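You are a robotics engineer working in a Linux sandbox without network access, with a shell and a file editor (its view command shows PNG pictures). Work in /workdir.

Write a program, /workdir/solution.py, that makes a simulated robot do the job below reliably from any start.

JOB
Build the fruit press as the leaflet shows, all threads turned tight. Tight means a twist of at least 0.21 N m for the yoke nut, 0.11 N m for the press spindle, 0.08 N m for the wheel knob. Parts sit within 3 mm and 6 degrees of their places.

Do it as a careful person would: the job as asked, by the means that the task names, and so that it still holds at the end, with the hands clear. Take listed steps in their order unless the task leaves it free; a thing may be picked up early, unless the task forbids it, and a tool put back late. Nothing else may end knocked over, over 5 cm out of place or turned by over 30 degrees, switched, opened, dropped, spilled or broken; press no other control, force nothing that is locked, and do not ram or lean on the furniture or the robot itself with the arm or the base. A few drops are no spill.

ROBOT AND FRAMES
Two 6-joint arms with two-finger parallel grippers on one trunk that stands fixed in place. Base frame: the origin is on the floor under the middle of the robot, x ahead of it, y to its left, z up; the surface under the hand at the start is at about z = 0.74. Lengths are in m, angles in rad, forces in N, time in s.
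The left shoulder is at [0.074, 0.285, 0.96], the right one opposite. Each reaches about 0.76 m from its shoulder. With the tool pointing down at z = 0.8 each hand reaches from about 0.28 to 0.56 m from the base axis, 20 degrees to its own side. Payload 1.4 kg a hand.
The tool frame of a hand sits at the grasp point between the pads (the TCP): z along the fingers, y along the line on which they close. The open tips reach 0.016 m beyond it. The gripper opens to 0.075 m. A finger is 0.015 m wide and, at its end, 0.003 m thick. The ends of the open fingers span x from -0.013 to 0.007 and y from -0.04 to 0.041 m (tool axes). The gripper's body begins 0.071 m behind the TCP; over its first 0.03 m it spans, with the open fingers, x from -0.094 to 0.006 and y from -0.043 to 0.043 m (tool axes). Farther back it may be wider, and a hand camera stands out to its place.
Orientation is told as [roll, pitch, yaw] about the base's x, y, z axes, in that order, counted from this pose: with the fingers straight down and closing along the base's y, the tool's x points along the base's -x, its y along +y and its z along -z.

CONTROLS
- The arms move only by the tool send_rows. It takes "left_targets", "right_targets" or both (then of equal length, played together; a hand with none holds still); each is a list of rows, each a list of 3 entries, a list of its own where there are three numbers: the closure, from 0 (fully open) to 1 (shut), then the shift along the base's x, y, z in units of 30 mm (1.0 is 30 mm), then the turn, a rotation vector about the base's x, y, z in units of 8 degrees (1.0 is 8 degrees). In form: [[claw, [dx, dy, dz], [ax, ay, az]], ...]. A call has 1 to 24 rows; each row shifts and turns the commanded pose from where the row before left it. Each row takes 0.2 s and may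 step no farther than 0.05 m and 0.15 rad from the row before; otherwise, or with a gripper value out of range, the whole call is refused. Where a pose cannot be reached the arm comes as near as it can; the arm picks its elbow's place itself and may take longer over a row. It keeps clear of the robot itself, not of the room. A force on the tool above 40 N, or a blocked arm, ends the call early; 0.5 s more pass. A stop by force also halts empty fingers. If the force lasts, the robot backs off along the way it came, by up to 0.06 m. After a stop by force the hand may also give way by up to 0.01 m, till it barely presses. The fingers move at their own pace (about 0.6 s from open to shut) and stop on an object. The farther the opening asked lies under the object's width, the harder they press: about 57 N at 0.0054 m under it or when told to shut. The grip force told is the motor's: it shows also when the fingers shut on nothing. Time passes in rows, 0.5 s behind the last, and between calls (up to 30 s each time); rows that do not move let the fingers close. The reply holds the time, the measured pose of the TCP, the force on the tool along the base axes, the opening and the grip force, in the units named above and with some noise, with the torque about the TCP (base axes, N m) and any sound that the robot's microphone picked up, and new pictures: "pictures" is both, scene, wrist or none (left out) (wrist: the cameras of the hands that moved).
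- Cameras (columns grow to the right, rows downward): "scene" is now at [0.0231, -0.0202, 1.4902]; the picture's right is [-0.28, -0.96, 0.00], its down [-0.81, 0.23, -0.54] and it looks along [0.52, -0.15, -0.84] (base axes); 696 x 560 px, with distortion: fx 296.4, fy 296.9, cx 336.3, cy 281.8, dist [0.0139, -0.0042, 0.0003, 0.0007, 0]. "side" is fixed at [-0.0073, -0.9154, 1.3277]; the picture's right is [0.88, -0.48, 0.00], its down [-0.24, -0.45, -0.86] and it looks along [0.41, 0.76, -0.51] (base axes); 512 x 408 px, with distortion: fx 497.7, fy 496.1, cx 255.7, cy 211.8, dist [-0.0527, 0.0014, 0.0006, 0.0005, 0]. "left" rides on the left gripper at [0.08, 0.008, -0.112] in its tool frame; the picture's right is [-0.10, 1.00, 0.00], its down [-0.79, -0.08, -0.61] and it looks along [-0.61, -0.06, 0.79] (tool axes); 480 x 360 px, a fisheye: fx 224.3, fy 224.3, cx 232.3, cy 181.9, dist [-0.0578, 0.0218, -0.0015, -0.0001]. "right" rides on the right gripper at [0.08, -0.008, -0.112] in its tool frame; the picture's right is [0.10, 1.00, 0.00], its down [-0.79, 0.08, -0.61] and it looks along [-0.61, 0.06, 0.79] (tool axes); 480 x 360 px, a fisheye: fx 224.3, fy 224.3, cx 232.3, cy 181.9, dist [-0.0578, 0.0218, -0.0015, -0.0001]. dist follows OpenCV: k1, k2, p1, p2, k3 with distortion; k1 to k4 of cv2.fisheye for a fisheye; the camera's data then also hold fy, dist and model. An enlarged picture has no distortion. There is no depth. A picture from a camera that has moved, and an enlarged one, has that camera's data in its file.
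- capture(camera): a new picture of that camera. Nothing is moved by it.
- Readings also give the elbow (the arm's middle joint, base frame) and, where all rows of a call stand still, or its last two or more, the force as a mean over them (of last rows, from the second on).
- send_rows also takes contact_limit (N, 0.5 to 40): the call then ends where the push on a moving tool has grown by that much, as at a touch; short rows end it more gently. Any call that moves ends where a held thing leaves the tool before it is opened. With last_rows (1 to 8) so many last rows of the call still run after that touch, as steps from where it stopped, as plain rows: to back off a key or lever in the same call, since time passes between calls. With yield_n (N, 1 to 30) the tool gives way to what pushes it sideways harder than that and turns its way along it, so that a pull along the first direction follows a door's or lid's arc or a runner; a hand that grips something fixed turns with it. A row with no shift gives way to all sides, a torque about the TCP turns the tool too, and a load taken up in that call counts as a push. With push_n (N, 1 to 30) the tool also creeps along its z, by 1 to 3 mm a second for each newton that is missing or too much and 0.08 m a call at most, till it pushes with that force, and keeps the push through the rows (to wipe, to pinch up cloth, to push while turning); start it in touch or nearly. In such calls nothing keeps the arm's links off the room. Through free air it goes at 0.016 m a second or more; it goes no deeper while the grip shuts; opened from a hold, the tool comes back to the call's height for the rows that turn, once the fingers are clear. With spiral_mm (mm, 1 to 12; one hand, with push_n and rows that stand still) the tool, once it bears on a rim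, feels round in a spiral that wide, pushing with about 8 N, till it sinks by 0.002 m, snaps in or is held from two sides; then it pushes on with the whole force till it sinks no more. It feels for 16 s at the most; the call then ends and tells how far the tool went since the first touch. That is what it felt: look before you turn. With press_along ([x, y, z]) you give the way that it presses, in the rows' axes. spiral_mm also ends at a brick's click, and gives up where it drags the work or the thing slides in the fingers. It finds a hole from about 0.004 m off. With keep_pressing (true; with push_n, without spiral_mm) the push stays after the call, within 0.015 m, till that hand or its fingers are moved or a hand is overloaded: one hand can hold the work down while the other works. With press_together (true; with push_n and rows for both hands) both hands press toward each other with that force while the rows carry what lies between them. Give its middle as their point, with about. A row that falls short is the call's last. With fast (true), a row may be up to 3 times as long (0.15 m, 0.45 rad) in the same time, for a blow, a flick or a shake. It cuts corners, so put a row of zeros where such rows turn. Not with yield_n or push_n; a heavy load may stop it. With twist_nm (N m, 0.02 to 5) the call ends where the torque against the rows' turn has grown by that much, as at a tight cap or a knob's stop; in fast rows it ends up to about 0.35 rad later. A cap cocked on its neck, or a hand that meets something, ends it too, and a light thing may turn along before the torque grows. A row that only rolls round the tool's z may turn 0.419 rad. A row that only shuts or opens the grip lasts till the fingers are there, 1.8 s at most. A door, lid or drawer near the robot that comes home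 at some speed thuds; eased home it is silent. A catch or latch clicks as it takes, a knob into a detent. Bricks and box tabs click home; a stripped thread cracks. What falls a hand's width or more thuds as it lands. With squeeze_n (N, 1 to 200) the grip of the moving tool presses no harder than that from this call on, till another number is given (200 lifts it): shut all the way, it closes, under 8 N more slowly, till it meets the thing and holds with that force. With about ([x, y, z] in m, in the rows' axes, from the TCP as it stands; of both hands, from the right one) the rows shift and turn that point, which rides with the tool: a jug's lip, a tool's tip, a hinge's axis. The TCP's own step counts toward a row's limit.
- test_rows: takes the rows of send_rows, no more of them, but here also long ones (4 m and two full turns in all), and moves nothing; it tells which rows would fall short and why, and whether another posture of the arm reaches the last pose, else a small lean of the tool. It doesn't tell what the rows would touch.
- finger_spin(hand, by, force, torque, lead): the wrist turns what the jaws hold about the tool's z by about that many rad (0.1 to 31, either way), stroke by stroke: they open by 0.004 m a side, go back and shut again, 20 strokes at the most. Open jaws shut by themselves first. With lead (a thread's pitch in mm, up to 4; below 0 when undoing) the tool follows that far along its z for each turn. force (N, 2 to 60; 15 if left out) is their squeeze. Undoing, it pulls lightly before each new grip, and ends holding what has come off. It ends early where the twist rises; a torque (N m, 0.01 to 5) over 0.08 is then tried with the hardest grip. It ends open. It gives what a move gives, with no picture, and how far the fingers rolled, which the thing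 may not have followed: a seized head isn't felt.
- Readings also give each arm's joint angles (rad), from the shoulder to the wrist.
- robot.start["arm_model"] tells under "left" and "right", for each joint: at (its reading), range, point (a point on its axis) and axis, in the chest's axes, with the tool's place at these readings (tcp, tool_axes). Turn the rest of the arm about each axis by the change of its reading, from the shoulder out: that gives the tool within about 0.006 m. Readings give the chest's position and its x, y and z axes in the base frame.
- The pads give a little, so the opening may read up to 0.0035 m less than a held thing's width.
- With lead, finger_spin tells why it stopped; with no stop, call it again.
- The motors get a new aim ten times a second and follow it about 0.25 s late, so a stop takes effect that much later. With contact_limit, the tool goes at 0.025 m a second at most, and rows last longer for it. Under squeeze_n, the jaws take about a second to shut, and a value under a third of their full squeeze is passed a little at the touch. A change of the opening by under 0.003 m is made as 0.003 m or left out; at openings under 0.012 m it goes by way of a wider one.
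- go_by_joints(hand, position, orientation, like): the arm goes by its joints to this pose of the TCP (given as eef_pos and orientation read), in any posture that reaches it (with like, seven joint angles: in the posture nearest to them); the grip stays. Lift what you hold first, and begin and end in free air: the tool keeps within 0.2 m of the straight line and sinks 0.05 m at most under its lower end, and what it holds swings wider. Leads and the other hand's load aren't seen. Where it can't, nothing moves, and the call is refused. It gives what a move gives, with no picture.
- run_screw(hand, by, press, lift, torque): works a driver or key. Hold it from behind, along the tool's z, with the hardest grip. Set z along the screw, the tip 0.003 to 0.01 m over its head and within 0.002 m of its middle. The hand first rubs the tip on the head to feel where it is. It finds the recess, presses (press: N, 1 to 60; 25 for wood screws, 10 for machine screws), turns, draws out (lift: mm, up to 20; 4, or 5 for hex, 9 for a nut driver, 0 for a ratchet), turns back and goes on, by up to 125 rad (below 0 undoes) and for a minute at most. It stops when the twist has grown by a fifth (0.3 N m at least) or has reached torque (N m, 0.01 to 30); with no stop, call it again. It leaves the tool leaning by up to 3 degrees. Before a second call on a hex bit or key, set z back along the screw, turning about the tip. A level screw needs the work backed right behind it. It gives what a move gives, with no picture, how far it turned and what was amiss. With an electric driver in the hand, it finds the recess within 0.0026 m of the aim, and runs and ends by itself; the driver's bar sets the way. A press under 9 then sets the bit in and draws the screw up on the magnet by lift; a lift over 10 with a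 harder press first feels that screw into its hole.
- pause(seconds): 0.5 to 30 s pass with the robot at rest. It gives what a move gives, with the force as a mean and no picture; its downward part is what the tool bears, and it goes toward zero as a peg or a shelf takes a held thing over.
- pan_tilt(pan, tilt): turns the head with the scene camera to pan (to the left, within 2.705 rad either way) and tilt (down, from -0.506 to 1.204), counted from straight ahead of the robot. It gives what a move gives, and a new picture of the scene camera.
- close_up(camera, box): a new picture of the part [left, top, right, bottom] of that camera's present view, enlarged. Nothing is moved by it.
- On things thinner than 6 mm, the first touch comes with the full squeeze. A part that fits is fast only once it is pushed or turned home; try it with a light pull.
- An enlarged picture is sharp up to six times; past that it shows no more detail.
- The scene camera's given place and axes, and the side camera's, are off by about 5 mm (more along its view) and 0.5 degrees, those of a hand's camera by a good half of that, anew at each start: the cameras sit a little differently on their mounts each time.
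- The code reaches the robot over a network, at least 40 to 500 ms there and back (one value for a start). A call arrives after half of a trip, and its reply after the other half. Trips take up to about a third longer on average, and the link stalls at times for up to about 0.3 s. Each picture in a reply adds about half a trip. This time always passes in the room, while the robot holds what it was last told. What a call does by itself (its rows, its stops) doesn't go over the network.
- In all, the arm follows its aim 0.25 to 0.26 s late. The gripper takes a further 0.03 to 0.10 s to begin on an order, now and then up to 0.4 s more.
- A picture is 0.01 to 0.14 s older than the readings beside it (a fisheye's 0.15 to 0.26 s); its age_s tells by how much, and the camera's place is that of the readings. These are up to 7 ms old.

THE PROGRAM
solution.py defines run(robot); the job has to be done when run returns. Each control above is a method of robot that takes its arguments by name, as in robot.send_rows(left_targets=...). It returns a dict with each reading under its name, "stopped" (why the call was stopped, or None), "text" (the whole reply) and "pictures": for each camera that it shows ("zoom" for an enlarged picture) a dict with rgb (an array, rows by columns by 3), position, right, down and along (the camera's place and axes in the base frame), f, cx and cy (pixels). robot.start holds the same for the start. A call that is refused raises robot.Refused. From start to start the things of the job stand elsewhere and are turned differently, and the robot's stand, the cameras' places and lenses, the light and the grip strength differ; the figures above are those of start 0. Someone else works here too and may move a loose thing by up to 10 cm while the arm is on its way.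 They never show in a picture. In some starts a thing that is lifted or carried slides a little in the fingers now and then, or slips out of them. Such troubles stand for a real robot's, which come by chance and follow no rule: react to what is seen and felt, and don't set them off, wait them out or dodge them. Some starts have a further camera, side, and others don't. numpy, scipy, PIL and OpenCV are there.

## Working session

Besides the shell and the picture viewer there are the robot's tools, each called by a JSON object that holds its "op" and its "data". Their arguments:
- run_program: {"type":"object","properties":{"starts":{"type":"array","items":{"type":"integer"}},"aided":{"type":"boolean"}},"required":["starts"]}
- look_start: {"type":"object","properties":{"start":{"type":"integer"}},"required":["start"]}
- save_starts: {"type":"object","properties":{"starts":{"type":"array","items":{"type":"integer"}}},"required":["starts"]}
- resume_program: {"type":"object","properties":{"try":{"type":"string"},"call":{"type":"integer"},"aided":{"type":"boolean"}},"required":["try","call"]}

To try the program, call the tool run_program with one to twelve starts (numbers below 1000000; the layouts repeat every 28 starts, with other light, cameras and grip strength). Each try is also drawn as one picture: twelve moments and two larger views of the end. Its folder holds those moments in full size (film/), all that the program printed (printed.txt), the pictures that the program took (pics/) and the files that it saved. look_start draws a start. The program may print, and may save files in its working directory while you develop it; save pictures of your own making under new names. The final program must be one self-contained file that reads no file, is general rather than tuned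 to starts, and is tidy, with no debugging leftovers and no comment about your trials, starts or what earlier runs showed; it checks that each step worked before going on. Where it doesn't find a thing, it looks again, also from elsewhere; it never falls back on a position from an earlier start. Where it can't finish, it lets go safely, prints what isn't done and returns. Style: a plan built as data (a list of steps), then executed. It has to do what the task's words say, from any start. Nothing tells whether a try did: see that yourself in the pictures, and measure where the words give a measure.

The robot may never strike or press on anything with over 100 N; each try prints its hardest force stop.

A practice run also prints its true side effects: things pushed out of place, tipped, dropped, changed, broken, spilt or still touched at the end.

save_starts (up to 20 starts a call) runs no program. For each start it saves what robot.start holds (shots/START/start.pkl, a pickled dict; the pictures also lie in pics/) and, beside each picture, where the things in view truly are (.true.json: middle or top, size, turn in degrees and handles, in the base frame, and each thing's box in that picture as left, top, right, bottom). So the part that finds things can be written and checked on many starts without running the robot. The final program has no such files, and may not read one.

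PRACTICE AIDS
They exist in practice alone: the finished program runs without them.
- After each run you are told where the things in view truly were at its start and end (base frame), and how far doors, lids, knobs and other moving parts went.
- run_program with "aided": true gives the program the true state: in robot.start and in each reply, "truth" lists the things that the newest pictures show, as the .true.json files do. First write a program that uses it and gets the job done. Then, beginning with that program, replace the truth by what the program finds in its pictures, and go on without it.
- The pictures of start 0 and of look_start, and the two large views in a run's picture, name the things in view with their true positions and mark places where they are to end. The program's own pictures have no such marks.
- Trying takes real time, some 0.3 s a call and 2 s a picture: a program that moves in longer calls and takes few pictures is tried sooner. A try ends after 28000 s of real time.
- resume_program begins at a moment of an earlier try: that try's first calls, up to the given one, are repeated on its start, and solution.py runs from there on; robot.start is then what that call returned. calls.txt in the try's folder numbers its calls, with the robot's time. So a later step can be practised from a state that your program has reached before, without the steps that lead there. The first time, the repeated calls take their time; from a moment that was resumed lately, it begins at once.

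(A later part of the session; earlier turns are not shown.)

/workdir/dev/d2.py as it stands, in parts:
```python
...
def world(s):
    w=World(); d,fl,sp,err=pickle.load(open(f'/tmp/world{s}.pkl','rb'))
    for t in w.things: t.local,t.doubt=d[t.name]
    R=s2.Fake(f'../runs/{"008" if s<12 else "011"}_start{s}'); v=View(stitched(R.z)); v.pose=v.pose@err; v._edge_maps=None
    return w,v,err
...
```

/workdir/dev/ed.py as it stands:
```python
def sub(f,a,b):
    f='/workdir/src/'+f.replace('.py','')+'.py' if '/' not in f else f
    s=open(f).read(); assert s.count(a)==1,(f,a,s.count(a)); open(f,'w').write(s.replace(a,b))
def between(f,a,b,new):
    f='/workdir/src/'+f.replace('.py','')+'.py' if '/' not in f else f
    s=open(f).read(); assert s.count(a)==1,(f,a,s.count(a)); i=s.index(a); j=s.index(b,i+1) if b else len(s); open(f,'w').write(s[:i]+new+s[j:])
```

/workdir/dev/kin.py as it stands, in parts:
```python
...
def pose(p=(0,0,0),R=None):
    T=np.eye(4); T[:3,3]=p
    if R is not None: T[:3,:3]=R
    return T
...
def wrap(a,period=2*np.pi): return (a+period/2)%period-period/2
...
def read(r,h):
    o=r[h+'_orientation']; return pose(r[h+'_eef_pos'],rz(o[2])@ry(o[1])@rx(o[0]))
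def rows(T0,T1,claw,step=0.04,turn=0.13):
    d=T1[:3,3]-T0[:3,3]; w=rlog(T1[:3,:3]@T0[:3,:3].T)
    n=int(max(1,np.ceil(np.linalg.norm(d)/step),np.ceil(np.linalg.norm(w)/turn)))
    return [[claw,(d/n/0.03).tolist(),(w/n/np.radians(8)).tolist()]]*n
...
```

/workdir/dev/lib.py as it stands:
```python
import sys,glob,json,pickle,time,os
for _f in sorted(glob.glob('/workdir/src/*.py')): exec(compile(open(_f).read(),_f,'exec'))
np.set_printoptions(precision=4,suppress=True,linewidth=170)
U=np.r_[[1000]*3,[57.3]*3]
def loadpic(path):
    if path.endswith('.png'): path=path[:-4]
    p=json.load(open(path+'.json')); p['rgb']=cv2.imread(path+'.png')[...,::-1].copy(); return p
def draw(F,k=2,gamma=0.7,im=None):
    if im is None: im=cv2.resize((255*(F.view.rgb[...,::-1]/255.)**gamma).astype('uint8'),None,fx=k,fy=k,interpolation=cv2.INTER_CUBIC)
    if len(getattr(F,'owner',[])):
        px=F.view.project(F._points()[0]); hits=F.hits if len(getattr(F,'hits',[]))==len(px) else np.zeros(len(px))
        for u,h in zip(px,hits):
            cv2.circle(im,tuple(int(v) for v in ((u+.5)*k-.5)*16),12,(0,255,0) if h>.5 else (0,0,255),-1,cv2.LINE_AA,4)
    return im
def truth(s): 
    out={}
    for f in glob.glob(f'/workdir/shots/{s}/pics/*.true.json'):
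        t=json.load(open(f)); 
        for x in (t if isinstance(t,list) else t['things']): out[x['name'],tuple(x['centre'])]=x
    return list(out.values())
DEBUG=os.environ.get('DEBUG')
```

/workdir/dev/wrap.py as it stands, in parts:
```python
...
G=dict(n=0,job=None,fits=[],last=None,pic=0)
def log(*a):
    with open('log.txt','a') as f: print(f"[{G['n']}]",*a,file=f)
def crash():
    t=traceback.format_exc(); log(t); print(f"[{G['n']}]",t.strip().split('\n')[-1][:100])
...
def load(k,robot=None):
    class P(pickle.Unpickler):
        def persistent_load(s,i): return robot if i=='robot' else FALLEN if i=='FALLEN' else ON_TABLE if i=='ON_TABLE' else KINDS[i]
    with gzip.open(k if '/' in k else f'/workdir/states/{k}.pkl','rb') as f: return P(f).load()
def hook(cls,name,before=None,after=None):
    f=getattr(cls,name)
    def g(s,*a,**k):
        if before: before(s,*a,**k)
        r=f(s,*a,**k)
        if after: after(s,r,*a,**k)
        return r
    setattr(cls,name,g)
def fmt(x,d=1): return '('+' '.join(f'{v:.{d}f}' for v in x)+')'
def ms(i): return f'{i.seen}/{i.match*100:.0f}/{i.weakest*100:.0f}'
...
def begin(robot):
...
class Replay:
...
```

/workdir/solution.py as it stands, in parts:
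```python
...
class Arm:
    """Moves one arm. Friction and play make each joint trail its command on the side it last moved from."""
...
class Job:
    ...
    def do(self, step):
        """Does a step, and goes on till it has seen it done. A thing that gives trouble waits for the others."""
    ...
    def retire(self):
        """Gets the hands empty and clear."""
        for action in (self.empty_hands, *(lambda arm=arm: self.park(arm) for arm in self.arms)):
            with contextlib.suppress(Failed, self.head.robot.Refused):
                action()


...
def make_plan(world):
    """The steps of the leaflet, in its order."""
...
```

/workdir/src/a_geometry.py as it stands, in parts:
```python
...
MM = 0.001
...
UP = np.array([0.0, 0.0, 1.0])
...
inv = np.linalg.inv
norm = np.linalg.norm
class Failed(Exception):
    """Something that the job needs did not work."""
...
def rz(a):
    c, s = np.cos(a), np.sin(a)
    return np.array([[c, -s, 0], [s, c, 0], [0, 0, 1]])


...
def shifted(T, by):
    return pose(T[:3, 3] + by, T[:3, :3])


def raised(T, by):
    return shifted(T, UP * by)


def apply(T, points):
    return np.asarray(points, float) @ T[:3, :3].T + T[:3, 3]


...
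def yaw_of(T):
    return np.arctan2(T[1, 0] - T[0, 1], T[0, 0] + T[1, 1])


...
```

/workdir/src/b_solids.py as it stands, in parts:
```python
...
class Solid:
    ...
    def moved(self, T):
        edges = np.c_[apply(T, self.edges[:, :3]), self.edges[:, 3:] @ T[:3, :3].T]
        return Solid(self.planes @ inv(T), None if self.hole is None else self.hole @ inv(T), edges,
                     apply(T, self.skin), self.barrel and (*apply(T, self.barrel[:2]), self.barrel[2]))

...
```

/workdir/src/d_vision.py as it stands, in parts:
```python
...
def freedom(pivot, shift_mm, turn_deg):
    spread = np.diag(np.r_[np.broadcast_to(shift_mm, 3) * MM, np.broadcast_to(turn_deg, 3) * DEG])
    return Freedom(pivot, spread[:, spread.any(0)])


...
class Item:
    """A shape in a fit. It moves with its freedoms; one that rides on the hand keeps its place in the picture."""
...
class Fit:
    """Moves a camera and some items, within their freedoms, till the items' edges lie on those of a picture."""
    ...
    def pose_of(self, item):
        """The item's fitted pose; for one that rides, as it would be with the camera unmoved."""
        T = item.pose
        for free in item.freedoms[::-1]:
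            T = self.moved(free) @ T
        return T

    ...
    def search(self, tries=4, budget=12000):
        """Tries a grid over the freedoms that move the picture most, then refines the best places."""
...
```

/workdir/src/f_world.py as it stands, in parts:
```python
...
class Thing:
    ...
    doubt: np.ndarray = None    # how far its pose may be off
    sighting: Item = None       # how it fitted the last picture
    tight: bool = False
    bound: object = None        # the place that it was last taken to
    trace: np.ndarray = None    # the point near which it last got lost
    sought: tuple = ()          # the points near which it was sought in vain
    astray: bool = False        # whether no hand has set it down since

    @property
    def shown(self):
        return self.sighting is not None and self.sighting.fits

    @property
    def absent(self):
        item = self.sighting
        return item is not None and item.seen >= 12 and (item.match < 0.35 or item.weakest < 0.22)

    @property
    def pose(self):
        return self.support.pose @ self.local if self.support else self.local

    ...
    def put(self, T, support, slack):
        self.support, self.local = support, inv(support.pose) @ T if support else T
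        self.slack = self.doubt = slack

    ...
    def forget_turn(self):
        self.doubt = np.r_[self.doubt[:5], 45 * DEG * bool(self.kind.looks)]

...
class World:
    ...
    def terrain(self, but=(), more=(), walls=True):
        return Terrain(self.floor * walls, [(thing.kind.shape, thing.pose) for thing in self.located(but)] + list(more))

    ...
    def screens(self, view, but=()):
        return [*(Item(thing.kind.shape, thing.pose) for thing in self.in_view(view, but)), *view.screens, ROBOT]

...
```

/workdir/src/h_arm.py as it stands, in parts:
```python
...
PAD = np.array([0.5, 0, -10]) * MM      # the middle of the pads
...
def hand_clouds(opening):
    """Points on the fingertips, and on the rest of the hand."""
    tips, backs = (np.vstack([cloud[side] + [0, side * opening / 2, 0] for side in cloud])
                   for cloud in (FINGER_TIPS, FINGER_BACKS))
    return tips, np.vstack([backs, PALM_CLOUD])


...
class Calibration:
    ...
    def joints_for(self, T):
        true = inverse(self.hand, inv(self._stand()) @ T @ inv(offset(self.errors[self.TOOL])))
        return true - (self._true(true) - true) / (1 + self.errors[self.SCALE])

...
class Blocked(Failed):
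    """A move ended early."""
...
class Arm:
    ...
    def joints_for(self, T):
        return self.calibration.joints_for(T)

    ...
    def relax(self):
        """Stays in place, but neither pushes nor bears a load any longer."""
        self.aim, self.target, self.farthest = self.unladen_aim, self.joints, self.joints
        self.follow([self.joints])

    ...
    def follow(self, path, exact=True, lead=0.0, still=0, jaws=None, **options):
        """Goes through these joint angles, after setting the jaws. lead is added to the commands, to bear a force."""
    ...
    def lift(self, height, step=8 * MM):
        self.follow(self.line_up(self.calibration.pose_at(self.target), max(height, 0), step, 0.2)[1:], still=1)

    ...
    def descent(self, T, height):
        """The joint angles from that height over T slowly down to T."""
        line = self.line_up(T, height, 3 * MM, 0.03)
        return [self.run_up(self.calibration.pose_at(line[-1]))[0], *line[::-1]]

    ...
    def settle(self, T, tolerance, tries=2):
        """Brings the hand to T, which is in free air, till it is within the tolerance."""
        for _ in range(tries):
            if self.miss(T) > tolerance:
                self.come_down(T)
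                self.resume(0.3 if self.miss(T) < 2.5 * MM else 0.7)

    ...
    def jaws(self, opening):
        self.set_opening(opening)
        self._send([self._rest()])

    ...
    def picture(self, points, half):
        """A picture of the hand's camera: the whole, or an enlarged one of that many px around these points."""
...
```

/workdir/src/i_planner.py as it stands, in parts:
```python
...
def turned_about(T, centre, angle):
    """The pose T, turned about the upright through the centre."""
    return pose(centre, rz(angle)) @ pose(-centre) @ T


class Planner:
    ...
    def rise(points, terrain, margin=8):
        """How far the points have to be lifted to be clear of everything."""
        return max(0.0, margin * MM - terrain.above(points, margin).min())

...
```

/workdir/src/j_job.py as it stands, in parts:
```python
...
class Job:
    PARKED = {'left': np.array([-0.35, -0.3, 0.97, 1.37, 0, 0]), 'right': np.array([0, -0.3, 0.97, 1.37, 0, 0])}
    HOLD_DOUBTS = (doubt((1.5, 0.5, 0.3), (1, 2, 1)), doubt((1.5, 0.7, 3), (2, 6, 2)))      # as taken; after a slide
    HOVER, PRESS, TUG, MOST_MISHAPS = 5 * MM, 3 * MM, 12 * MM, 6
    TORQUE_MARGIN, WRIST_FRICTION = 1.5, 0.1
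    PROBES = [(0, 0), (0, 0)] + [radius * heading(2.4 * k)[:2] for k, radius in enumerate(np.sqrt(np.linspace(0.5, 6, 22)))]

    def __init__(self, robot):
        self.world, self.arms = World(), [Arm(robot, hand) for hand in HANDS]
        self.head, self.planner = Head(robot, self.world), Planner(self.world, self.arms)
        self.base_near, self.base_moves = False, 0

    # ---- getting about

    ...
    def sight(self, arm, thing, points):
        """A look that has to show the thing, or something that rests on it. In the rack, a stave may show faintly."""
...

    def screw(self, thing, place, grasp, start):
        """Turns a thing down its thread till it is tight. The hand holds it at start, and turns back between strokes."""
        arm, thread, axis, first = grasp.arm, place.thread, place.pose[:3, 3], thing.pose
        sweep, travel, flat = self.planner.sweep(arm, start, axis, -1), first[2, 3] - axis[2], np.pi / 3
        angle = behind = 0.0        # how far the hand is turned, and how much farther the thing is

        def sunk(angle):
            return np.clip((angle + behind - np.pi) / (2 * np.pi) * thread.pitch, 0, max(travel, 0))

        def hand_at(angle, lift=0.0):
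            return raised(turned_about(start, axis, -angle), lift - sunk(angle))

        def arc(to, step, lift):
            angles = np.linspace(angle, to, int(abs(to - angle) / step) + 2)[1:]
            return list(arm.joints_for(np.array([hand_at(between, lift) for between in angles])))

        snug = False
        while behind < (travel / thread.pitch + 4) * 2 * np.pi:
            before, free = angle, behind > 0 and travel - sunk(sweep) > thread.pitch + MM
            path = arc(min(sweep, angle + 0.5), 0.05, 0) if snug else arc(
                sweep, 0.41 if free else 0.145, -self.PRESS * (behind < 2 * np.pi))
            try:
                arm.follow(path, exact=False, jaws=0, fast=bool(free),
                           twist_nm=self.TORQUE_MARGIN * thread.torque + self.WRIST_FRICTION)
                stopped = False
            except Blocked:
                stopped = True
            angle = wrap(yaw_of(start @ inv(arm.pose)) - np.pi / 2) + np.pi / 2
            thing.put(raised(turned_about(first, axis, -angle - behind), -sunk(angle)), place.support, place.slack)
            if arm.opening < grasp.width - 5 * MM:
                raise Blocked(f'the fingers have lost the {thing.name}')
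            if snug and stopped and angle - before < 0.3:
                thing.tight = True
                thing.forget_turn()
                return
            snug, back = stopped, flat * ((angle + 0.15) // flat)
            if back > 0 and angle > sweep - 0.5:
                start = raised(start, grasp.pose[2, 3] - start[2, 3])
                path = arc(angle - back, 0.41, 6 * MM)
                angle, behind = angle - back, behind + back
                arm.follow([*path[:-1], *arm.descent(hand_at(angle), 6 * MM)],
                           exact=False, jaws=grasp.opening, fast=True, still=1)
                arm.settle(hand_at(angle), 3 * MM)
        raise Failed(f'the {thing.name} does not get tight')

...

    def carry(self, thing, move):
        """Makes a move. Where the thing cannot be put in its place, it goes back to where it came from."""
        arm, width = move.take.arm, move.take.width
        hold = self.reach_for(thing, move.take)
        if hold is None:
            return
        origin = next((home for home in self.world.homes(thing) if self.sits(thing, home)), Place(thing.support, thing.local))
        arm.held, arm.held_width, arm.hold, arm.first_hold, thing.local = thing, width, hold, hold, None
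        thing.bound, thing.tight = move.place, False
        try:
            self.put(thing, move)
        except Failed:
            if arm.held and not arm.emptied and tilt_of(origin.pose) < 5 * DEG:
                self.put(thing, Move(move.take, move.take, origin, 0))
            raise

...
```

```bash
cd /workdir; awk '/STEP screw the two/{f=1} f' runs/045_start128/log.txt | grep -v "^Trace\|^  File\|^    " | cut -c1-175 | sed 's/ M (.*) w/ w/' | head -90
```

```text
[156] STEP screw the two nuts tight
[156] CARRY second nut right tilt 10/10 gaps 10/10 cost 3.8 to press base (-94 0 158)
[156] STATE carry 627b9f816c93 call 155 t 234.8
[157]  r rows13 z133 lag (2.8 1.5 -0.5) (-0.4 -0.3 0.1) F (1 1 0) w49.9
[158]  LOOK r corr (0.5 -1.3 1.1) (-0.0 -0.2 0.0) base:475/84/82 sieve:405/62/60 hoop:133/78/68 yoke:124/93/91 0.2s
[159]  LOOK r corr (-0.3 -0.6 -1.3) (-0.2 0.1 -0.0) nut:76/74/70(-0.4 -0.3 0.0) sieve:795/79/70 base:468/79/58 knob:117/74/70 0.2s
[160]  r rows14 z43 lag (-1.6 -0.4 0.5) (0.0 0.2 -0.2) F (1 0 1) w49.9
[161]  LOOK r corr (0.5 -0.4 -0.4) (0.2 0.0 0.0) nut:154/66/55(0.1 0.1 0.0) sieve:487/75/70 base:173/76/67 knob:58/70/58 0.1s
[162]  r rows4 z21 lag (-1.0 -0.2 0.5) (0.2 -0.0 -0.1) F (0 0 0) w49.9
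[163]  r rows1 z20 lag (-0.2 -0.1 -0.5) (-0.2 -0.1 0.1) F (1 -0 3) w28.9
[163] STATE put a1d989bbba18 call 163 t 246.1
[164]  r rows6 z104 lag (0.2 -0.9 -1.1) (-0.4 0.1 0.2) F (-3 -2 -2) w28.6
[165]  r rows16 z203 lag (0.1 -2.2 -4.7) (-0.6 0.7 -0.1) F (4 2 1) w28.6
[166]  LOOK r corr (-0.4 0.1 -1.1) (-0.2 0.2 0.1) base:348/77/71(0.0 -0.0 0.0) sieve:797/77/67 yoke:236/87/86 wheel:44/38/20 held 148/73/67 d(0.5 -0.1 0.2 -0.4 5.1 0.1) 0.2s
[167]  r rows13 z198 lag (-0.3 0.8 1.3) (0.1 -0.1 0.1) F (3 2 0) w28.6
[168]  LOOK r corr (0.8 0.0 -0.3) (0.0 -0.1 -0.1) base:253/76/69(0.2 0.2 0.0) sieve:927/81/73 yoke:239/92/88 wheel:126/49/37 held 154/76/67 d(0.0 0.1 -0.0 0.2 -0.1 -0.1) 0.2s
[169]  r rows11 z187 lag (-0.8 -0.1 1.9) (-0.3 -0.1 0.3) F (5 2 1) w28.6
[170]  r rows2 z185 lag (-0.8 -0.0 2.7) (-0.3 -0.1 0.3) F (3 2 1) w28.6
[170] tug
[171]  r rows6 z185 lag (1.2 9.5 2.5) (2.0 -0.5 0.0) F (4 4 0) w28.6
[172]  r rows10 z185 lag (-1.9 -10.9 2.2) (-1.8 0.4 -0.7) F (-4 -4 -2) w28.6
[173]  r rows7 z185 lag (0.0 -1.1 2.4) (0.0 -0.1 -0.6) F (2 2 1) w28.3
[173] NOTE caught True
[173] STATE screw 10177cc17639 call 173 t 266.1
[174]  r rows21 z184 lag (1.4 -0.1 1.3) (-0.6 0.2 3.2) F (-16 -12 0) w28.3
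[175]   SPY pad (461.3 -53.5 914.6) yaw -67 room 0.06 sides (1 1 -1 1 1 -1) [{'centre': [0.418, -0.137, 0.826], 'yaw': -111.0, 'tilt': 0, 'foot_top_z': [0.74, 0.912]}]
[176]  r rows11 z190 lag (0.3 0.3 3.4) (-0.2 -0.7 -0.1) F (1 0 1) w49.4
[177]   SPY pad (459.8 -55.8 920.2) yaw 53 room 0.41 sides (1 1 1 -1 -1 1) [{'centre': [0.418, -0.137, 0.826], 'yaw': -111.0, 'tilt': 0, 'foot_top_z': [0.74, 0.912]}]
[178]  r rows12 z189 lag (-0.7 1.7 3.2) (0.2 -0.4 0.1) F (2 2 1) w49.4
[179]   SPY pad (458.8 -54.4 920.0) yaw 53 room 0.41 sides (1 -1 1 -1 -1 1) [{'centre': [0.418, -0.137, 0.826], 'yaw': -111.0, 'tilt': 0, 'foot_top_z': [0.74, 0.912]}]
[180]  r rows13 z187 lag (-1.2 0.5 0.6) (-0.1 -0.0 0.0) F (3 1 1) w49.4
[181]   SPY pad (458.3 -55.6 917.3) yaw 53 room 0.41 sides (1 -1 1 -1 -1 1) [{'centre': [0.418, -0.137, 0.826], 'yaw': -111.0, 'tilt': 0, 'foot_top_z': [0.74, 0.912]}]
[182]  r rows7 z185 lag (0.8 0.8 2.1) (-0.6 -0.1 2.2) F (-18 -14 0) w27.0
[183]   SPY pad (460.8 -52.6 915.5) yaw -68 room 0.06 sides (1 1 -1 1 1 -1) [{'centre': [0.418, -0.137, 0.826], 'yaw': -111.0, 'tilt': 0, 'foot_top_z': [0.74, 0.912]}]
[184]  r rows11 z186 lag (0.1 -0.4 0.1) (-0.2 -0.3 -0.2) F (1 0 0) w48.9
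[185]   SPY pad (459.6 -56.5 916.4) yaw 52 room 0.42 sides (1 1 1 -1 -1 1) [{'centre': [0.418, -0.137, 0.826], 'yaw': -111.0, 'tilt': 0, 'foot_top_z': [0.74, 0.912]}]
[186]  r rows7 z183 lag (1.1 1.1 0.5) (-0.3 0.1 1.3) F (-13 -12 -0) w28.9
[187]   SPY pad (461.0 -52.3 913.4) yaw -69 room 0.06 sides (1 1 -1 1 1 -1) [{'centre': [0.418, -0.137, 0.826], 'yaw': -111.0, 'tilt': 0, 'foot_top_z': [0.74, 0.912]}]
[188]  r rows11 z183 lag (-0.4 -0.4 -2.0) (-0.4 -0.1 -0.2) F (2 1 1) w49.9
[189]   SPY pad (459.1 -56.4 913.8) yaw 51 room 0.43 sides (1 1 1 -1 -1 1) [{'centre': [0.418, -0.137, 0.826], 'yaw': -111.0, 'tilt': 0, 'foot_top_z': [0.74, 0.912]}]
[190]  r rows7 z181 lag (0.6 1.8 -3.8) (-0.1 0.6 2.0) F (-15 -10 1) w28.3
[191]   SPY pad (460.5 -51.6 911.6) yaw -68 room 0.06 sides (1 1 -1 1 1 -1) [{'centre': [0.418, -0.137, 0.826], 'yaw': -111.0, 'tilt': 0, 'foot_top_z': [0.74, 0.912]}]
[192]  r rows11 z181 lag (-0.7 -0.6 -3.9) (-0.6 0.1 -0.1) F (2 1 0) w49.4
[193]   SPY pad (458.8 -56.7 911.5) yaw 52 room 0.43 sides (1 1 1 -1 -1 1) [{'centre': [0.418, -0.137, 0.826], 'yaw': -111.0, 'tilt': 0, 'foot_top_z': [0.74, 0.912]}]
[194]  r rows12 z184 lag (-0.7 -0.3 -0.6) (-0.3 0.2 0.0) F (3 2 1) w49.4
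[195]   SPY pad (458.8 -56.4 914.8) yaw 52 room 0.41 sides (1 -1 1 -1 -1 1) [{'centre': [0.418, -0.137, 0.826], 'yaw': -111.0, 'tilt': 0, 'foot_top_z': [0.74, 0.912]}]
[196]  r rows7 z184 lag (0.4 1.5 -0.1) (-0.6 0.1 3.0) F (-16 -11 2) w27.0
[197]   SPY pad (460.3 -51.9 914.7) yaw -67 room 0.06 sides (1 1 -1 1 1 -1) [{'centre': [0.418, -0.137, 0.826], 'yaw': -111.0, 'tilt': 0, 'foot_top_z': [0.74, 0.912]}]
[198]  r rows11 z185 lag (-0.1 0.2 0.7) (-0.3 -0.4 0.0) F (0 -0 -0) w48.9
[199]   SPY pad (459.4 -55.9 915.6) yaw 53 room 0.42 sides (1 1 1 -1 -1 1) [{'centre': [0.418, -0.137, 0.826], 'yaw': -111.0, 'tilt': 0, 'foot_top_z': [0.74, 0.912]}]
[200]  r rows7 z183 lag (1.1 1.0 -0.6) (-0.7 0.1 2.5) F (-15 -12 1) w28.9
[201]   SPY pad (461.0 -52.4 913.7) yaw -67 room 0.06 sides (1 1 -1 1 1 -1) [{'centre': [0.418, -0.137, 0.826], 'yaw': -111.0, 'tilt': 0, 'foot_top_z': [0.74, 0.912]}]
[202]  r rows11 z183 lag (-0.5 -0.8 -0.4) (-0.3 -0.3 -0.2) F (0 -1 2) w49.9
[203]   SPY pad (459.0 -56.8 913.9) yaw 52 room 0.44 sides (1 1 1 -1 -1 1) [{'centre': [0.418, -0.137, 0.826], 'yaw': -111.0, 'tilt': 0, 'foot_top_z': [0.74, 0.912]}]
[204]  r rows7 z182 lag (1.4 1.2 -1.3) (-0.4 0.2 1.5) F (-7 -6 3) w28.3
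[205]   SPY pad (461.3 -52.3 912.6) yaw -68 room 0.06 sides (1 1 -1 1 1 -1) [{'centre': [0.418, -0.137, 0.826], 'yaw': -111.0, 'tilt': 0, 'foot_top_z': [0.74, 0.912]}]
[206]  r rows11 z183 lag (-0.2 -0.1 -0.2) (-0.2 -0.1 -0.3) F (-0 0 0) w49.4
[207]   SPY pad (459.3 -56.1 913.6) yaw 51 room 0.43 sides (1 1 1 -1 -1 1) [{'centre': [0.418, -0.137, 0.826], 'yaw': -111.0, 'tilt': 0, 'foot_top_z': [0.74, 0.912]}]
[208]  r rows7 z179 lag (0.7 1.7 -4.3) (-0.5 0.5 0.6) F (-12 -9 -4) w27.3
[209]   SPY pad (460.6 -51.7 909.1) yaw -69 room 0.06 sides (1 1 -1 1 1 -1) [{'centre': [0.418, -0.137, 0.826], 'yaw': -111.0, 'tilt': 0, 'foot_top_z': [0.74, 0.912]}]
[210]  r rows11 z183 lag (-0.6 -0.0 0.6) (-0.1 -0.5 -0.3) F (0 -1 1) w49.1
[211]   SPY pad (458.9 -56.1 914.0) yaw 51 room 0.45 sides (1 1 1 -1 -1 1) [{'centre': [0.418, -0.137, 0.826], 'yaw': -111.0, 'tilt': 0, 'foot_top_z': [0.74, 0.912]}]
[212]  r rows7 z181 lag (1.4 0.6 -1.0) (-0.6 -0.0 0.7) F (-2 -2 -6) w28.9
[213]   SPY pad (461.3 -52.8 911.8) yaw -69 room 0.06 sides (1 1 -1 1 1 -1) [{'centre': [0.418, -0.137, 0.826], 'yaw': -111.0, 'tilt': 0, 'foot_top_z': [0.74, 0.912]}]
[214]  r rows11 z183 lag (-0.3 -0.3 0.9) (-0.4 -0.3 -0.2) F (-1 -2 -0) w49.9
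[215]   SPY pad (459.2 -56.3 913.7) yaw 51 room 0.44 sides (1 1 1 -1 -1 1) [{'centre': [0.418, -0.137, 0.826], 'yaw': -111.0, 'tilt': 0, 'foot_top_z': [0.74, 0.912]}]
[216]  r rows7 z181 lag (0.9 1.4 -0.4) (-0.6 0.1 1.1) F (-5 -5 -1) w28.3
[217]   SPY pad (460.8 -52.0 911.9) yaw -69 room 0.06 sides (1 1 -1 1 1 -1) [{'centre': [0.418, -0.137, 0.826], 'yaw': -111.0, 'tilt': 0, 'foot_top_z': [0.74, 0.912]}]
[218]  r rows11 z183 lag (0.0 0.1 1.4) (-0.2 -0.5 -0.2) F (-0 0 1) w49.4
[219]   SPY pad (459.5 -56.0 913.8) yaw 51 room 0.44 sides (1 1 1 -1 -1 1) [{'centre': [0.418, -0.137, 0.826], 'yaw': -111.0, 'tilt': 0, 'foot_top_z': [0.74, 0.912]}]
[220]  r rows7 z180 lag (0.8 1.1 -1.3) (-0.6 0.1 0.6) F (-1 -4 -1) w27.0
[221]   SPY pad (460.7 -52.3 910.5) yaw -69 room 0.06 sides (1 1 -1 1 1 -1) [{'centre': [0.418, -0.137, 0.826], 'yaw': -111.0, 'tilt': 0, 'foot_top_z': [0.74, 0.912]}]
[222]  r rows11 z181 lag (-1.3 -0.1 -0.2) (-0.2 -0.4 -0.1) F (0 -1 1) w49.1
[223]   SPY pad (458.2 -56.1 911.6) yaw 51 room 0.46 sides (1 1 1 -1 -1 1) [{'centre': [0.418, -0.137, 0.826], 'yaw': -111.0, 'tilt': 0, 'foot_top_z': [0.74, 0.912]}]
[224]  r rows7 z181 lag (1.2 1.8 -0.3) (-0.7 -0.0 0.8) F (-0 -2 -2) w28.9
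[225]   SPY pad (461.1 -51.6 911.0) yaw -69 room 0.06 sides (1 1 -1 1 1 -1) [{'centre': [0.418, -0.137, 0.826], 'yaw': -111.0, 'tilt': 0, 'foot_top_z': [0.74, 0.912]}]
[226]  r rows11 z182 lag (0.0 -0.2 1.3) (-0.2 -0.5 -0.3) F (0 0 2) w49.9
[227]   SPY pad (459.5 -56.3 912.7) yaw 51 room 0.45 sides (1 1 1 -1 -1 1) [{'centre': [0.418, -0.137, 0.826], 'yaw': -111.0, 'tilt': 0, 'foot_top_z': [0.74, 0.912]}]
[228]  r rows17 z179 lag (0.9 1.2 -1.1) (-0.8 0.2 1.0) F (-11 -9 -0) w28.3
[229]   SPY pad (460.8 -52.2 909.8) yaw -69 room 0.06 sides (1 1 -1 1 1 -1) [{'centre': [0.418, -0.137, 0.826], 'yaw': -111.0, 'tilt': 0, 'foot_top_z': [0.74, 0.912]}]
[230]  r rows11 z181 lag (0.0 0.1 0.5) (-0.3 -0.6 -0.3) F (1 -0 1) w49.4
[231]   SPY pad (459.5 -55.9 911.4) yaw 51 room 0.45 sides (1 1 1 -1 -1 1) [{'centre': [0.418, -0.137, 0.826], 'yaw': -111.0, 'tilt': 0, 'foot_top_z': [0.74, 0.912]}]
[232]  r rows17 z178 lag (0.7 1.4 -1.7) (-0.8 0.0 0.4) F (-5 -5 -3) w27.0
[233]   SPY pad (460.6 -52.0 908.7) yaw -70 room 0.07 sides (1 1 -1 1 1 -1) [{'centre': [0.418, -0.137, 0.826], 'yaw': -111.0, 'tilt': 0, 'foot_top_z': [0.74, 0.912]}]
[234]  r rows11 z180 lag (-1.2 0.4 -0.1) (-0.2 -0.6 -0.3) F (-1 1 1) w48.9
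[235]   SPY pad (458.2 -55.6 910.3) yaw 50 room 0.47 sides (1 1 1 -1 -1 1) [{'centre': [0.418, -0.137, 0.826], 'yaw': -111.0, 'tilt': 0, 'foot_top_z': [0.74, 0.912]}]
[236]  r rows17 z178 lag (0.7 1.6 -1.5) (-0.9 0.2 0.3) F (-1 -3 -3) w28.9
[237]   SPY pad (460.6 -51.8 908.3) yaw -70 room 0.06 sides (1 1 -1 1 1 -1) [{'centre': [0.418, -0.137, 0.826], 'yaw': -111.0, 'tilt': 0, 'foot_top_z': [0.74, 0.912]}]
[238]  r rows11 z180 lag (-1.2 0.2 0.5) (-0.4 -0.3 -0.1) F (-0 -0 0) w49.9
[239]   SPY pad (458.3 -55.9 910.3) yaw 50 room 0.46 sides (1 1 1 -1 -1 1) [{'centre': [0.418, -0.137, 0.826], 'yaw': -111.0, 'tilt': 0, 'foot_top_z': [0.74, 0.912]}]
```

```bash
cd /workdir/dev; export OMP_NUM_THREADS=1 OPENBLAS_NUM_THREADS=1; cat > y7.py <<'E'
from wrap import *
W=sys.modules["wrap"]; W.log=lambda *a:None; W.save=lambda *a,**k:None
d='/workdir/runs/045_start128'; ims=[]
for n in map(int,sys.argv[1:]):
    job,_,(arm,a,k)=load(f'{d}/looks/{n:04d}.pkl',Replay(d,n))
    view=arm.picture(None,0); view.screens=arm.screens(); w=job.world
    nut=[t for t in w.nuts if t.support is w.base]; nut=min(nut,key=lambda t:norm(t.middle-arm.pose[:3,3]))
    cam=freedom(view.pose,(5,5,5),0.7); fr=freedom(nut.pose,(.3,.3,2),(0.01,0.01,0.01))
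    items=[Item(t.kind.shape,t.pose) for t in (w.base,w.yoke)]+[Item(nut.kind.shape,nut.pose,(fr,))]
    F=Fit(view,items,cam,view.screens).search()
    hand=F.moved(cam)@arm.pose
    c=apply(F.pose_of(items[2]),np.array([0,0,.0105]))
    print(n,f'w{arm.opening*1e3:.0f} yaw{np.degrees(yaw_of(hand)):.0f} nut in hand',fmt((apply(inv(hand),c)-PAD)*1e3),'believed',fmt((apply(inv(arm.pose),c)-PAD)*1e3),'hand err',fmt((apply(hand,PAD)-apply(arm.pose,PAD))*1e3),[ms(i) for i in items])
E
python3 y7.py 175 177 181 183 185 187 189 191 195 197 199 201 203 205 207 209 229 231 233 235 284 286 288 290 292 294 2>&1 | cut -c1-170
```

```text
175 w28 yaw-66 nut in hand (1.5 -0.3 -1.2) believed (2.1 -1.0 0.9) hand err (-0.7 -0.2 2.1) ['435/75/70', '352/76/63', '68/75/65']
177 w49 yaw54 nut in hand (0.9 -0.1 -5.8) believed (-0.2 0.1 -4.8) hand err (-1.0 -0.9 0.7) ['296/86/74', '381/76/74', '76/73/67']
181 w49 yaw54 nut in hand (2.3 -1.9 -2.8) believed (1.3 -1.2 -2.5) hand err (-1.2 -0.5 0.0) ['299/85/75', '392/74/72', '76/71/65']
183 w27 yaw-66 nut in hand (2.8 -0.4 -3.4) believed (3.0 -1.0 -0.6) hand err (-0.9 0.2 2.9) ['436/74/71', '235/75/64', '58/78/68']
185 w49 yaw53 nut in hand (2.5 0.1 -2.4) believed (1.5 0.3 -1.6) hand err (-0.8 -0.9 0.4) ['302/85/75', '398/76/74', '76/76/68']
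187 w29 yaw-67 nut in hand (3.5 -0.4 -1.7) believed (3.5 -1.0 1.1) hand err (-0.9 0.4 2.7) ['440/72/69', '225/75/63', '69/75/61']
189 w50 yaw52 nut in hand (3.6 -0.1 -1.3) believed (2.9 -0.1 0.5) hand err (-0.7 -0.9 1.6) ['309/84/72', '409/78/75', '76/74/68']
191 w28 yaw-67 nut in hand (5.1 -0.4 -0.3) believed (4.9 -1.3 2.2) hand err (-1.2 0.4 2.4) ['442/75/72', '223/74/61', '67/78/63']
195 w49 yaw53 nut in hand (3.0 -0.8 -1.6) believed (2.0 -0.3 -1.2) hand err (-1.0 -0.6 0.1) ['306/84/71', '398/78/76', '76/75/70']
197 w27 yaw-65 nut in hand (3.4 -0.3 -3.2) believed (3.6 -1.4 -1.2) hand err (-1.2 -0.2 2.0) ['439/73/70', '233/76/68', '58/78/74']
199 w49 yaw54 nut in hand (2.3 -0.6 -3.1) believed (1.2 -0.3 -2.1) hand err (-0.9 -0.9 0.6) ['301/85/74', '390/75/72', '76/71/62']
201 w29 yaw-66 nut in hand (2.6 -0.3 -2.7) believed (2.8 -1.4 -0.5) hand err (-1.3 -0.1 2.1) ['439/74/73', '229/78/69', '71/77/68']
203 w50 yaw53 nut in hand (3.6 -0.4 -1.8) believed (2.4 0.0 -0.9) hand err (-1.1 -1.0 0.6) ['307/84/71', '398/77/74', '76/69/64']
205 w28 yaw-67 nut in hand (3.9 -0.3 -1.9) believed (3.8 -1.8 0.0) hand err (-1.7 -0.1 1.9) ['445/73/71', '222/75/63', '67/73/53']
207 w49 yaw52 nut in hand (2.8 -0.3 -2.0) believed (1.8 0.4 -0.9) hand err (-1.3 -0.6 0.8) ['309/82/67', '394/81/79', '76/74/68']
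209 w27 yaw-67 nut in hand (4.8 -0.2 1.1) believed (4.9 -1.3 3.2) hand err (-1.2 0.0 2.1) ['448/72/70', '321/72/61', '57/82/76']
229 w28 yaw-68 nut in hand (3.2 -0.2 -1.8) believed (3.8 -1.4 -0.1) hand err (-1.1 -0.5 1.8) ['450/72/70', '323/74/65', '68/78/71']
231 w49 yaw52 nut in hand (2.5 -0.1 -2.0) believed (1.3 0.2 -0.9) hand err (-1.1 -0.9 0.8) ['308/79/66', '397/83/81', '76/70/61']
233 w27 yaw-69 nut in hand (3.6 -0.3 -1.2) believed (3.9 -1.2 1.0) hand err (-1.1 -0.0 2.2) ['451/73/69', '318/75/67', '56/82/80']
235 w49 yaw51 nut in hand (3.2 -1.5 -1.9) believed (2.0 -1.1 -0.5) hand err (-1.2 -1.1 1.0) ['301/78/69', '412/84/81', '76/69/62']
Traceback (most recent call last):
  File "/workdir/dev/y7.py", line 5, in <module>
    job,_,(arm,a,k)=load(f'{d}/looks/{n:04d}.pkl',Replay(d,n))
                    ~~~~^^^^^^^^^^^^^^^^^^^^^^^^^^^^^^^^^^^^^^
  File "/workdir/dev/wrap.py", line 36, in load
    with gzip.open(k if '/' in k else f'/workdir/states/{k}.pkl','rb') as f: return P(f).load()
         ~~~~~~~~~^^^^^^^^^^^^^^^^^^^^^^^^^^^^^^^^^^^^^^^^^^^^^^^^^^^^
FileNotFoundError: [Errno 2] No such file or directory: '/workdir/runs/045_start128/looks/0284.pkl'
```

```bash
cd /workdir/dev; export OMP_NUM_THREADS=1 OPENBLAS_NUM_THREADS=1; cat > e_.py <<'E'
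from ed import *
between('j_job','    def screw(self, thing, place, grasp, start):','    def carry(self, thing, move):','''    def screw(self, thing, place, grasp, start):
        """Turns a thing down its thread till it is tight. The hand holds it at start, and turns back between strokes."""
        arm, thread, first = grasp.arm, place.thread, inv(place.pose) @ thing.pose
        sweep, travel, flat = self.planner.sweep(arm, start, place.pose[:3, 3], -1), first[2, 3], np.pi / 3
        angle = behind = 0.0        # how far the hand is turned, and how much farther the thing is

        def sunk(angle):
            return np.clip((angle + behind - np.pi) / (2 * np.pi) * thread.pitch, 0, max(travel, 0))

        def hand_at(angle, lift=0.0):
            return raised(turned_about(start, place.pose[:3, 3], -angle), lift - sunk(angle))

        def arc(to, step, lift):
            angles = np.linspace(angle, to, int(abs(to - angle) / step) + 2)[1:]
            return list(arm.joints_for(np.array([hand_at(between, lift) for between in angles])))

        def centred():
            return shifted(start, np.r_[place.pose[:2, 3], apply(grasp.pose, PAD)[2]] - apply(start, PAD))

        def check_grip():
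            if not arm.spans(grasp.width):
                raise Blocked(f'the fingers have lost the {thing.name}')

        snug = False
        while behind < (travel / thread.pitch + 4) * 2 * np.pi:
            before, free = angle, behind > 0 and travel - sunk(sweep) > thread.pitch + MM
            path = arc(min(sweep, angle + 0.5), 0.05, 0) if snug else arc(
                sweep, 0.41 if free else 0.145, -self.PRESS * (behind < 2 * np.pi))
            try:
                arm.follow(path, exact=False, jaws=0, fast=bool(free),
                           twist_nm=self.TORQUE_MARGIN * thread.torque + self.WRIST_FRICTION)
                stopped = False
            except Blocked:
                stopped = True
            angle = wrap(yaw_of(start @ inv(arm.pose)) - np.pi / 2) + np.pi / 2
            thing.put(place.pose @ pose(-UP * sunk(angle), rz(-angle - behind)) @ first, place.support, place.slack)
            check_grip()
            if snug and stopped and angle - before < 0.3:
                thing.tight = True
                thing.forget_turn()
                return
            snug, back = stopped, flat * ((angle + 0.15) // flat)
            if back > 0 and angle > sweep - 0.5:
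                start, may_have_dragged = centred(), norm(arm.force[:2]) > self.DRAG or self.planner.whim
                path = arc(angle - back, 0.41, 6 * MM)
                angle, behind = angle - back, behind + back
                arm.follow([*path[:-1], *arm.descent(hand_at(angle), 6 * MM)],
                           exact=False, jaws=grasp.opening, fast=True, still=1)
                if may_have_dragged:
                    self.sight(arm, self.world.base, apply(thing.pose, thing.kind.shape.skin[::5]))
                    start = centred()
                arm.settle(hand_at(angle), 3 * MM)
                arm.jaws(0)
                check_grip()
        raise Failed(f'the {thing.name} does not get tight')

    def let_go(self, thing, grasp):
        """Opens the hand, lifts it off the thing and looks at that. Fingers that are shut beside it stay so."""
        arm = grasp.arm
        arm.relax()
        if arm.spans(grasp.width):
            arm.jaws(grasp.opening)
        arm.lift(self.planner.rise(apply(arm.pose, hand_clouds(arm.opening)[0]), self.world.terrain(), 15))
        self.sight(arm, thing, apply(thing.pose, thing.kind.shape.skin[::5]))

''')
sub('j_job',"    TORQUE_MARGIN, WRIST_FRICTION = 1.5, 0.1\n","    TORQUE_MARGIN, WRIST_FRICTION, DRAG = 1.5, 0.1, 10.0        # DRAG: the force at which the base may begin to slide\n")
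sub('h_arm','''    @property
    def emptied(self):
        """Whether the thing that it held has slipped out."""
        return self.held is not None and self.opening < self.held_width - 4.5 * MM
''','''    def spans(self, width):
        """Whether a thing of that width can be between the fingers."""
        return self.opening > width - 4.5 * MM

    @property
    def emptied(self):
        """Whether the thing that it held has slipped out."""
        return self.held is not None and not self.spans(self.held_width)
''')
E
python3 e_.py; grep -n "def put" -A10 ../src/f_world.py | head -14; cd ..; python3 - <<'E'
import re,glob,collections
import numpy as np
D=collections.defaultdict(list)
for f in sorted(glob.glob('runs/04[012]_*/log.txt'))+sorted(glob.glob('runs/03[5-9]_*/log.txt')):
    L=open(f).read().split('\n'); name=''
    for i,l in enumerate(L):
        if 'CARRY' in l: name=re.search(r'(\w+) (left|right) tilt',l)[1]
        if 'STATE screw' in l:
            for m in L[i+1:]:
                if 'SCREWED' in m or 'LOOK' in m: break
                g=re.search(r'rows(\d+) z\d+ lag \(([-\d. ]+)\).*F \(([-\d. ]+)\).*w([\d.]+)',m)
                if g and int(g[1])>3 and float(g[4])<31.5 and not(name=='spindle' and float(g[4])>26): F=[float(x) for x in g[3].split()]; D[name].append((np.hypot(*F[:2]),float(g[4])))
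for k,v in D.items():
    v=np.array(v); print(k,len(v),'share F>10: %.2f'%(v[:,0]>10).mean(),'min w',np.sort(v[:,1])[:4],'max',v[:,1].max())
E
```

```text
58:    def put(self, T, support, slack):
59-        self.support, self.local = support, inv(support.pose) @ T if support else T
60-        self.slack = self.doubt = slack
61-
62-    def lose(self, trace):
63-        self.support, self.local, self.trace, self.sought, self.astray = None, None, trace, (), True
64-
65-    def forget_turn(self):
66-        self.doubt = np.r_[self.doubt[:5], 45 * DEG * bool(self.kind.looks)]
67-
68-    def loosen(self, share):
nut 445 share F>10: 0.01 min w [26.6 26.6 26.6 26.6] max 29.0
spindle 171 share F>10: 0.00 min w [20.7 20.7 20.7 20.7] max 21.1
knob 214 share F>10: 0.01 min w [ 0.  23.9 24.  24. ] max 26.0
```

```bash
cd /workdir; cat > dev/sol_nut.py <<'E'
import sys
sys.path.insert(0,'/workdir/dev')
from drop import *
send1=Arm._send; S=dict(n=0)
def spy(a,rows,**k):
    try: return send1(a,rows,**k)
    finally:
        if 'twist_nm' in k:
            S['n']+=1; b=G['job'].world.base; x=S['start'][:3,0]*[1,1,0]; y=S['start'][:3,1]*[1,1,0]
            if S['n']==2: b.local=shifted(b.local,x*.009+y*.004); Job.DRAG=0; log('NOTE inject 9/4')
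            elif S['n']==5: b.local=shifted(b.local,-x*.015); Job.DRAG=999; log('NOTE inject -15')
            else: Job.DRAG=10
Arm._send=spy
hook(Job,'tighten',lambda j,t,p,g,s:S.update(start=s))
def run(robot):
    try:
        job,extra=begin(robot); plan=make_plan(job.world); st=plan[7]; st.things=[job.world.nuts[1]]
        st.places=[max(st.places,key=lambda p:p.pose[1,3])]
        try: job.do(st)
        except Exception: crash()
        job.retire()
    except Exception: crash()
E
cp dev/sol_nut.py solution.py; cd dev; export OMP_NUM_THREADS=1 OPENBLAS_NUM_THREADS=1; timeout 300 python3 p2.py 5 | cut -c1-400
```

```text
5 sieve:r0 sieve:r0 r0G6 r10 r0 r0 r0 r10 r10G6 r10 r20 r30 hoop:r0 block:r10 cap:r0 yoke:r10 nut:r10s3.1 nut:r0s3.2 spind:r10s2.5 wheel:l20> wheel:l20> wheel:r10 knob:r10> knob:r0s3.2 [1242s 53cpu]
```

{"op": "resume_program", "data": {"try": "045_start128", "call": 155, "aided": true}}

```text
start 128: the program ran to its end; ended at 500 s after 143 calls; force stops 0; side effects: none; picture: runs/046_start128/film.png
truly, at the start (base frame, m): press base middle [0.586, -0.108, 0.826], turned -108.0 degrees; sieve base middle [0.563, 0.124, 0.749], turned -20.0 degrees; beech stave middle [0.376, -0.312, 0.786], turned -25.0 degrees; beech stave middle [0.352, -0.362, 0.786], turned -25.0 degrees; beech stave middle [0.329, -0.412, 0.786], turned -25.0 degrees; beech stave middle [0.306, -0.462, 0.786], turned -25.0 degrees; beech stave middle [0.282, -0.512, 0.786], turned -25.0 degrees; beech stave middle [0.426, -0.336, 0.786], turned -25.0 degrees; beech stave middle [0.403, -0.386, 0.786], turned -25.0 degrees; beech stave middle [0.38, -0.436, 0.786], turned -25.0 degrees; beech stave middle [0.356, -0.485, 0.786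], turned -25.0 degrees; beech stave middle [0.333, -0.535, 0.786], turned -25.0 degrees; top hoop middle [0.758, 0.175, 0.747], turned 96.0 degrees; press block middle [0.657, -0.411, 0.782], turned -163.0 degrees; thrust cap middle [0.37, -0.224, 0.748], turned -138.0 degrees; press yoke middle [0.473, -0.372, 0.752], turned -109.0 degrees
truly, at the end (base frame, m): press base middle [0.421, -0.125, 0.826], turned -115.0 degrees; sieve base middle [0.563, 0.124, 0.749], turned -20.0 degrees; beech stave middle [0.376, -0.312, 0.786], turned -25.0 degrees; beech stave middle [0.352, -0.362, 0.786], turned -25.0 degrees; beech stave middle [0.329, -0.412, 0.786], turned -25.0 degrees; beech stave middle [0.306, -0.462, 0.786], turned -25.0 degrees; beech stave middle [0.282, -0.512, 0.786], turned -25.0 degrees; beech stave middle [0.426, -0.336, 0.786], turned -25.0 degrees; beech stave middle [0.403, -0.386, 0.786], turned -25.0 degrees; beech stave middle [0.38, -0.436, 0.786], turned -25.0 degrees; beech stave middle [0.356, -0.485, 0.786], turned -25.0 degrees; beech stave middle [0.333, -0.535, 0.786], turned -25.0 degrees; top hoop middle [0.758, 0.175, 0.747], turned 96.0 degrees; press block middle [0.657, -0.411, 0.782], turned -163.0 degrees; thrust cap middle [0.402, -0.52, 0.748], turned 176.0 degrees; press yoke middle [0.432, -0.13, 0.894], turned -115.0 degrees
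Trying again: the fingers have lost the second nut.
Trying again: the fingers have lost the second nut.
```

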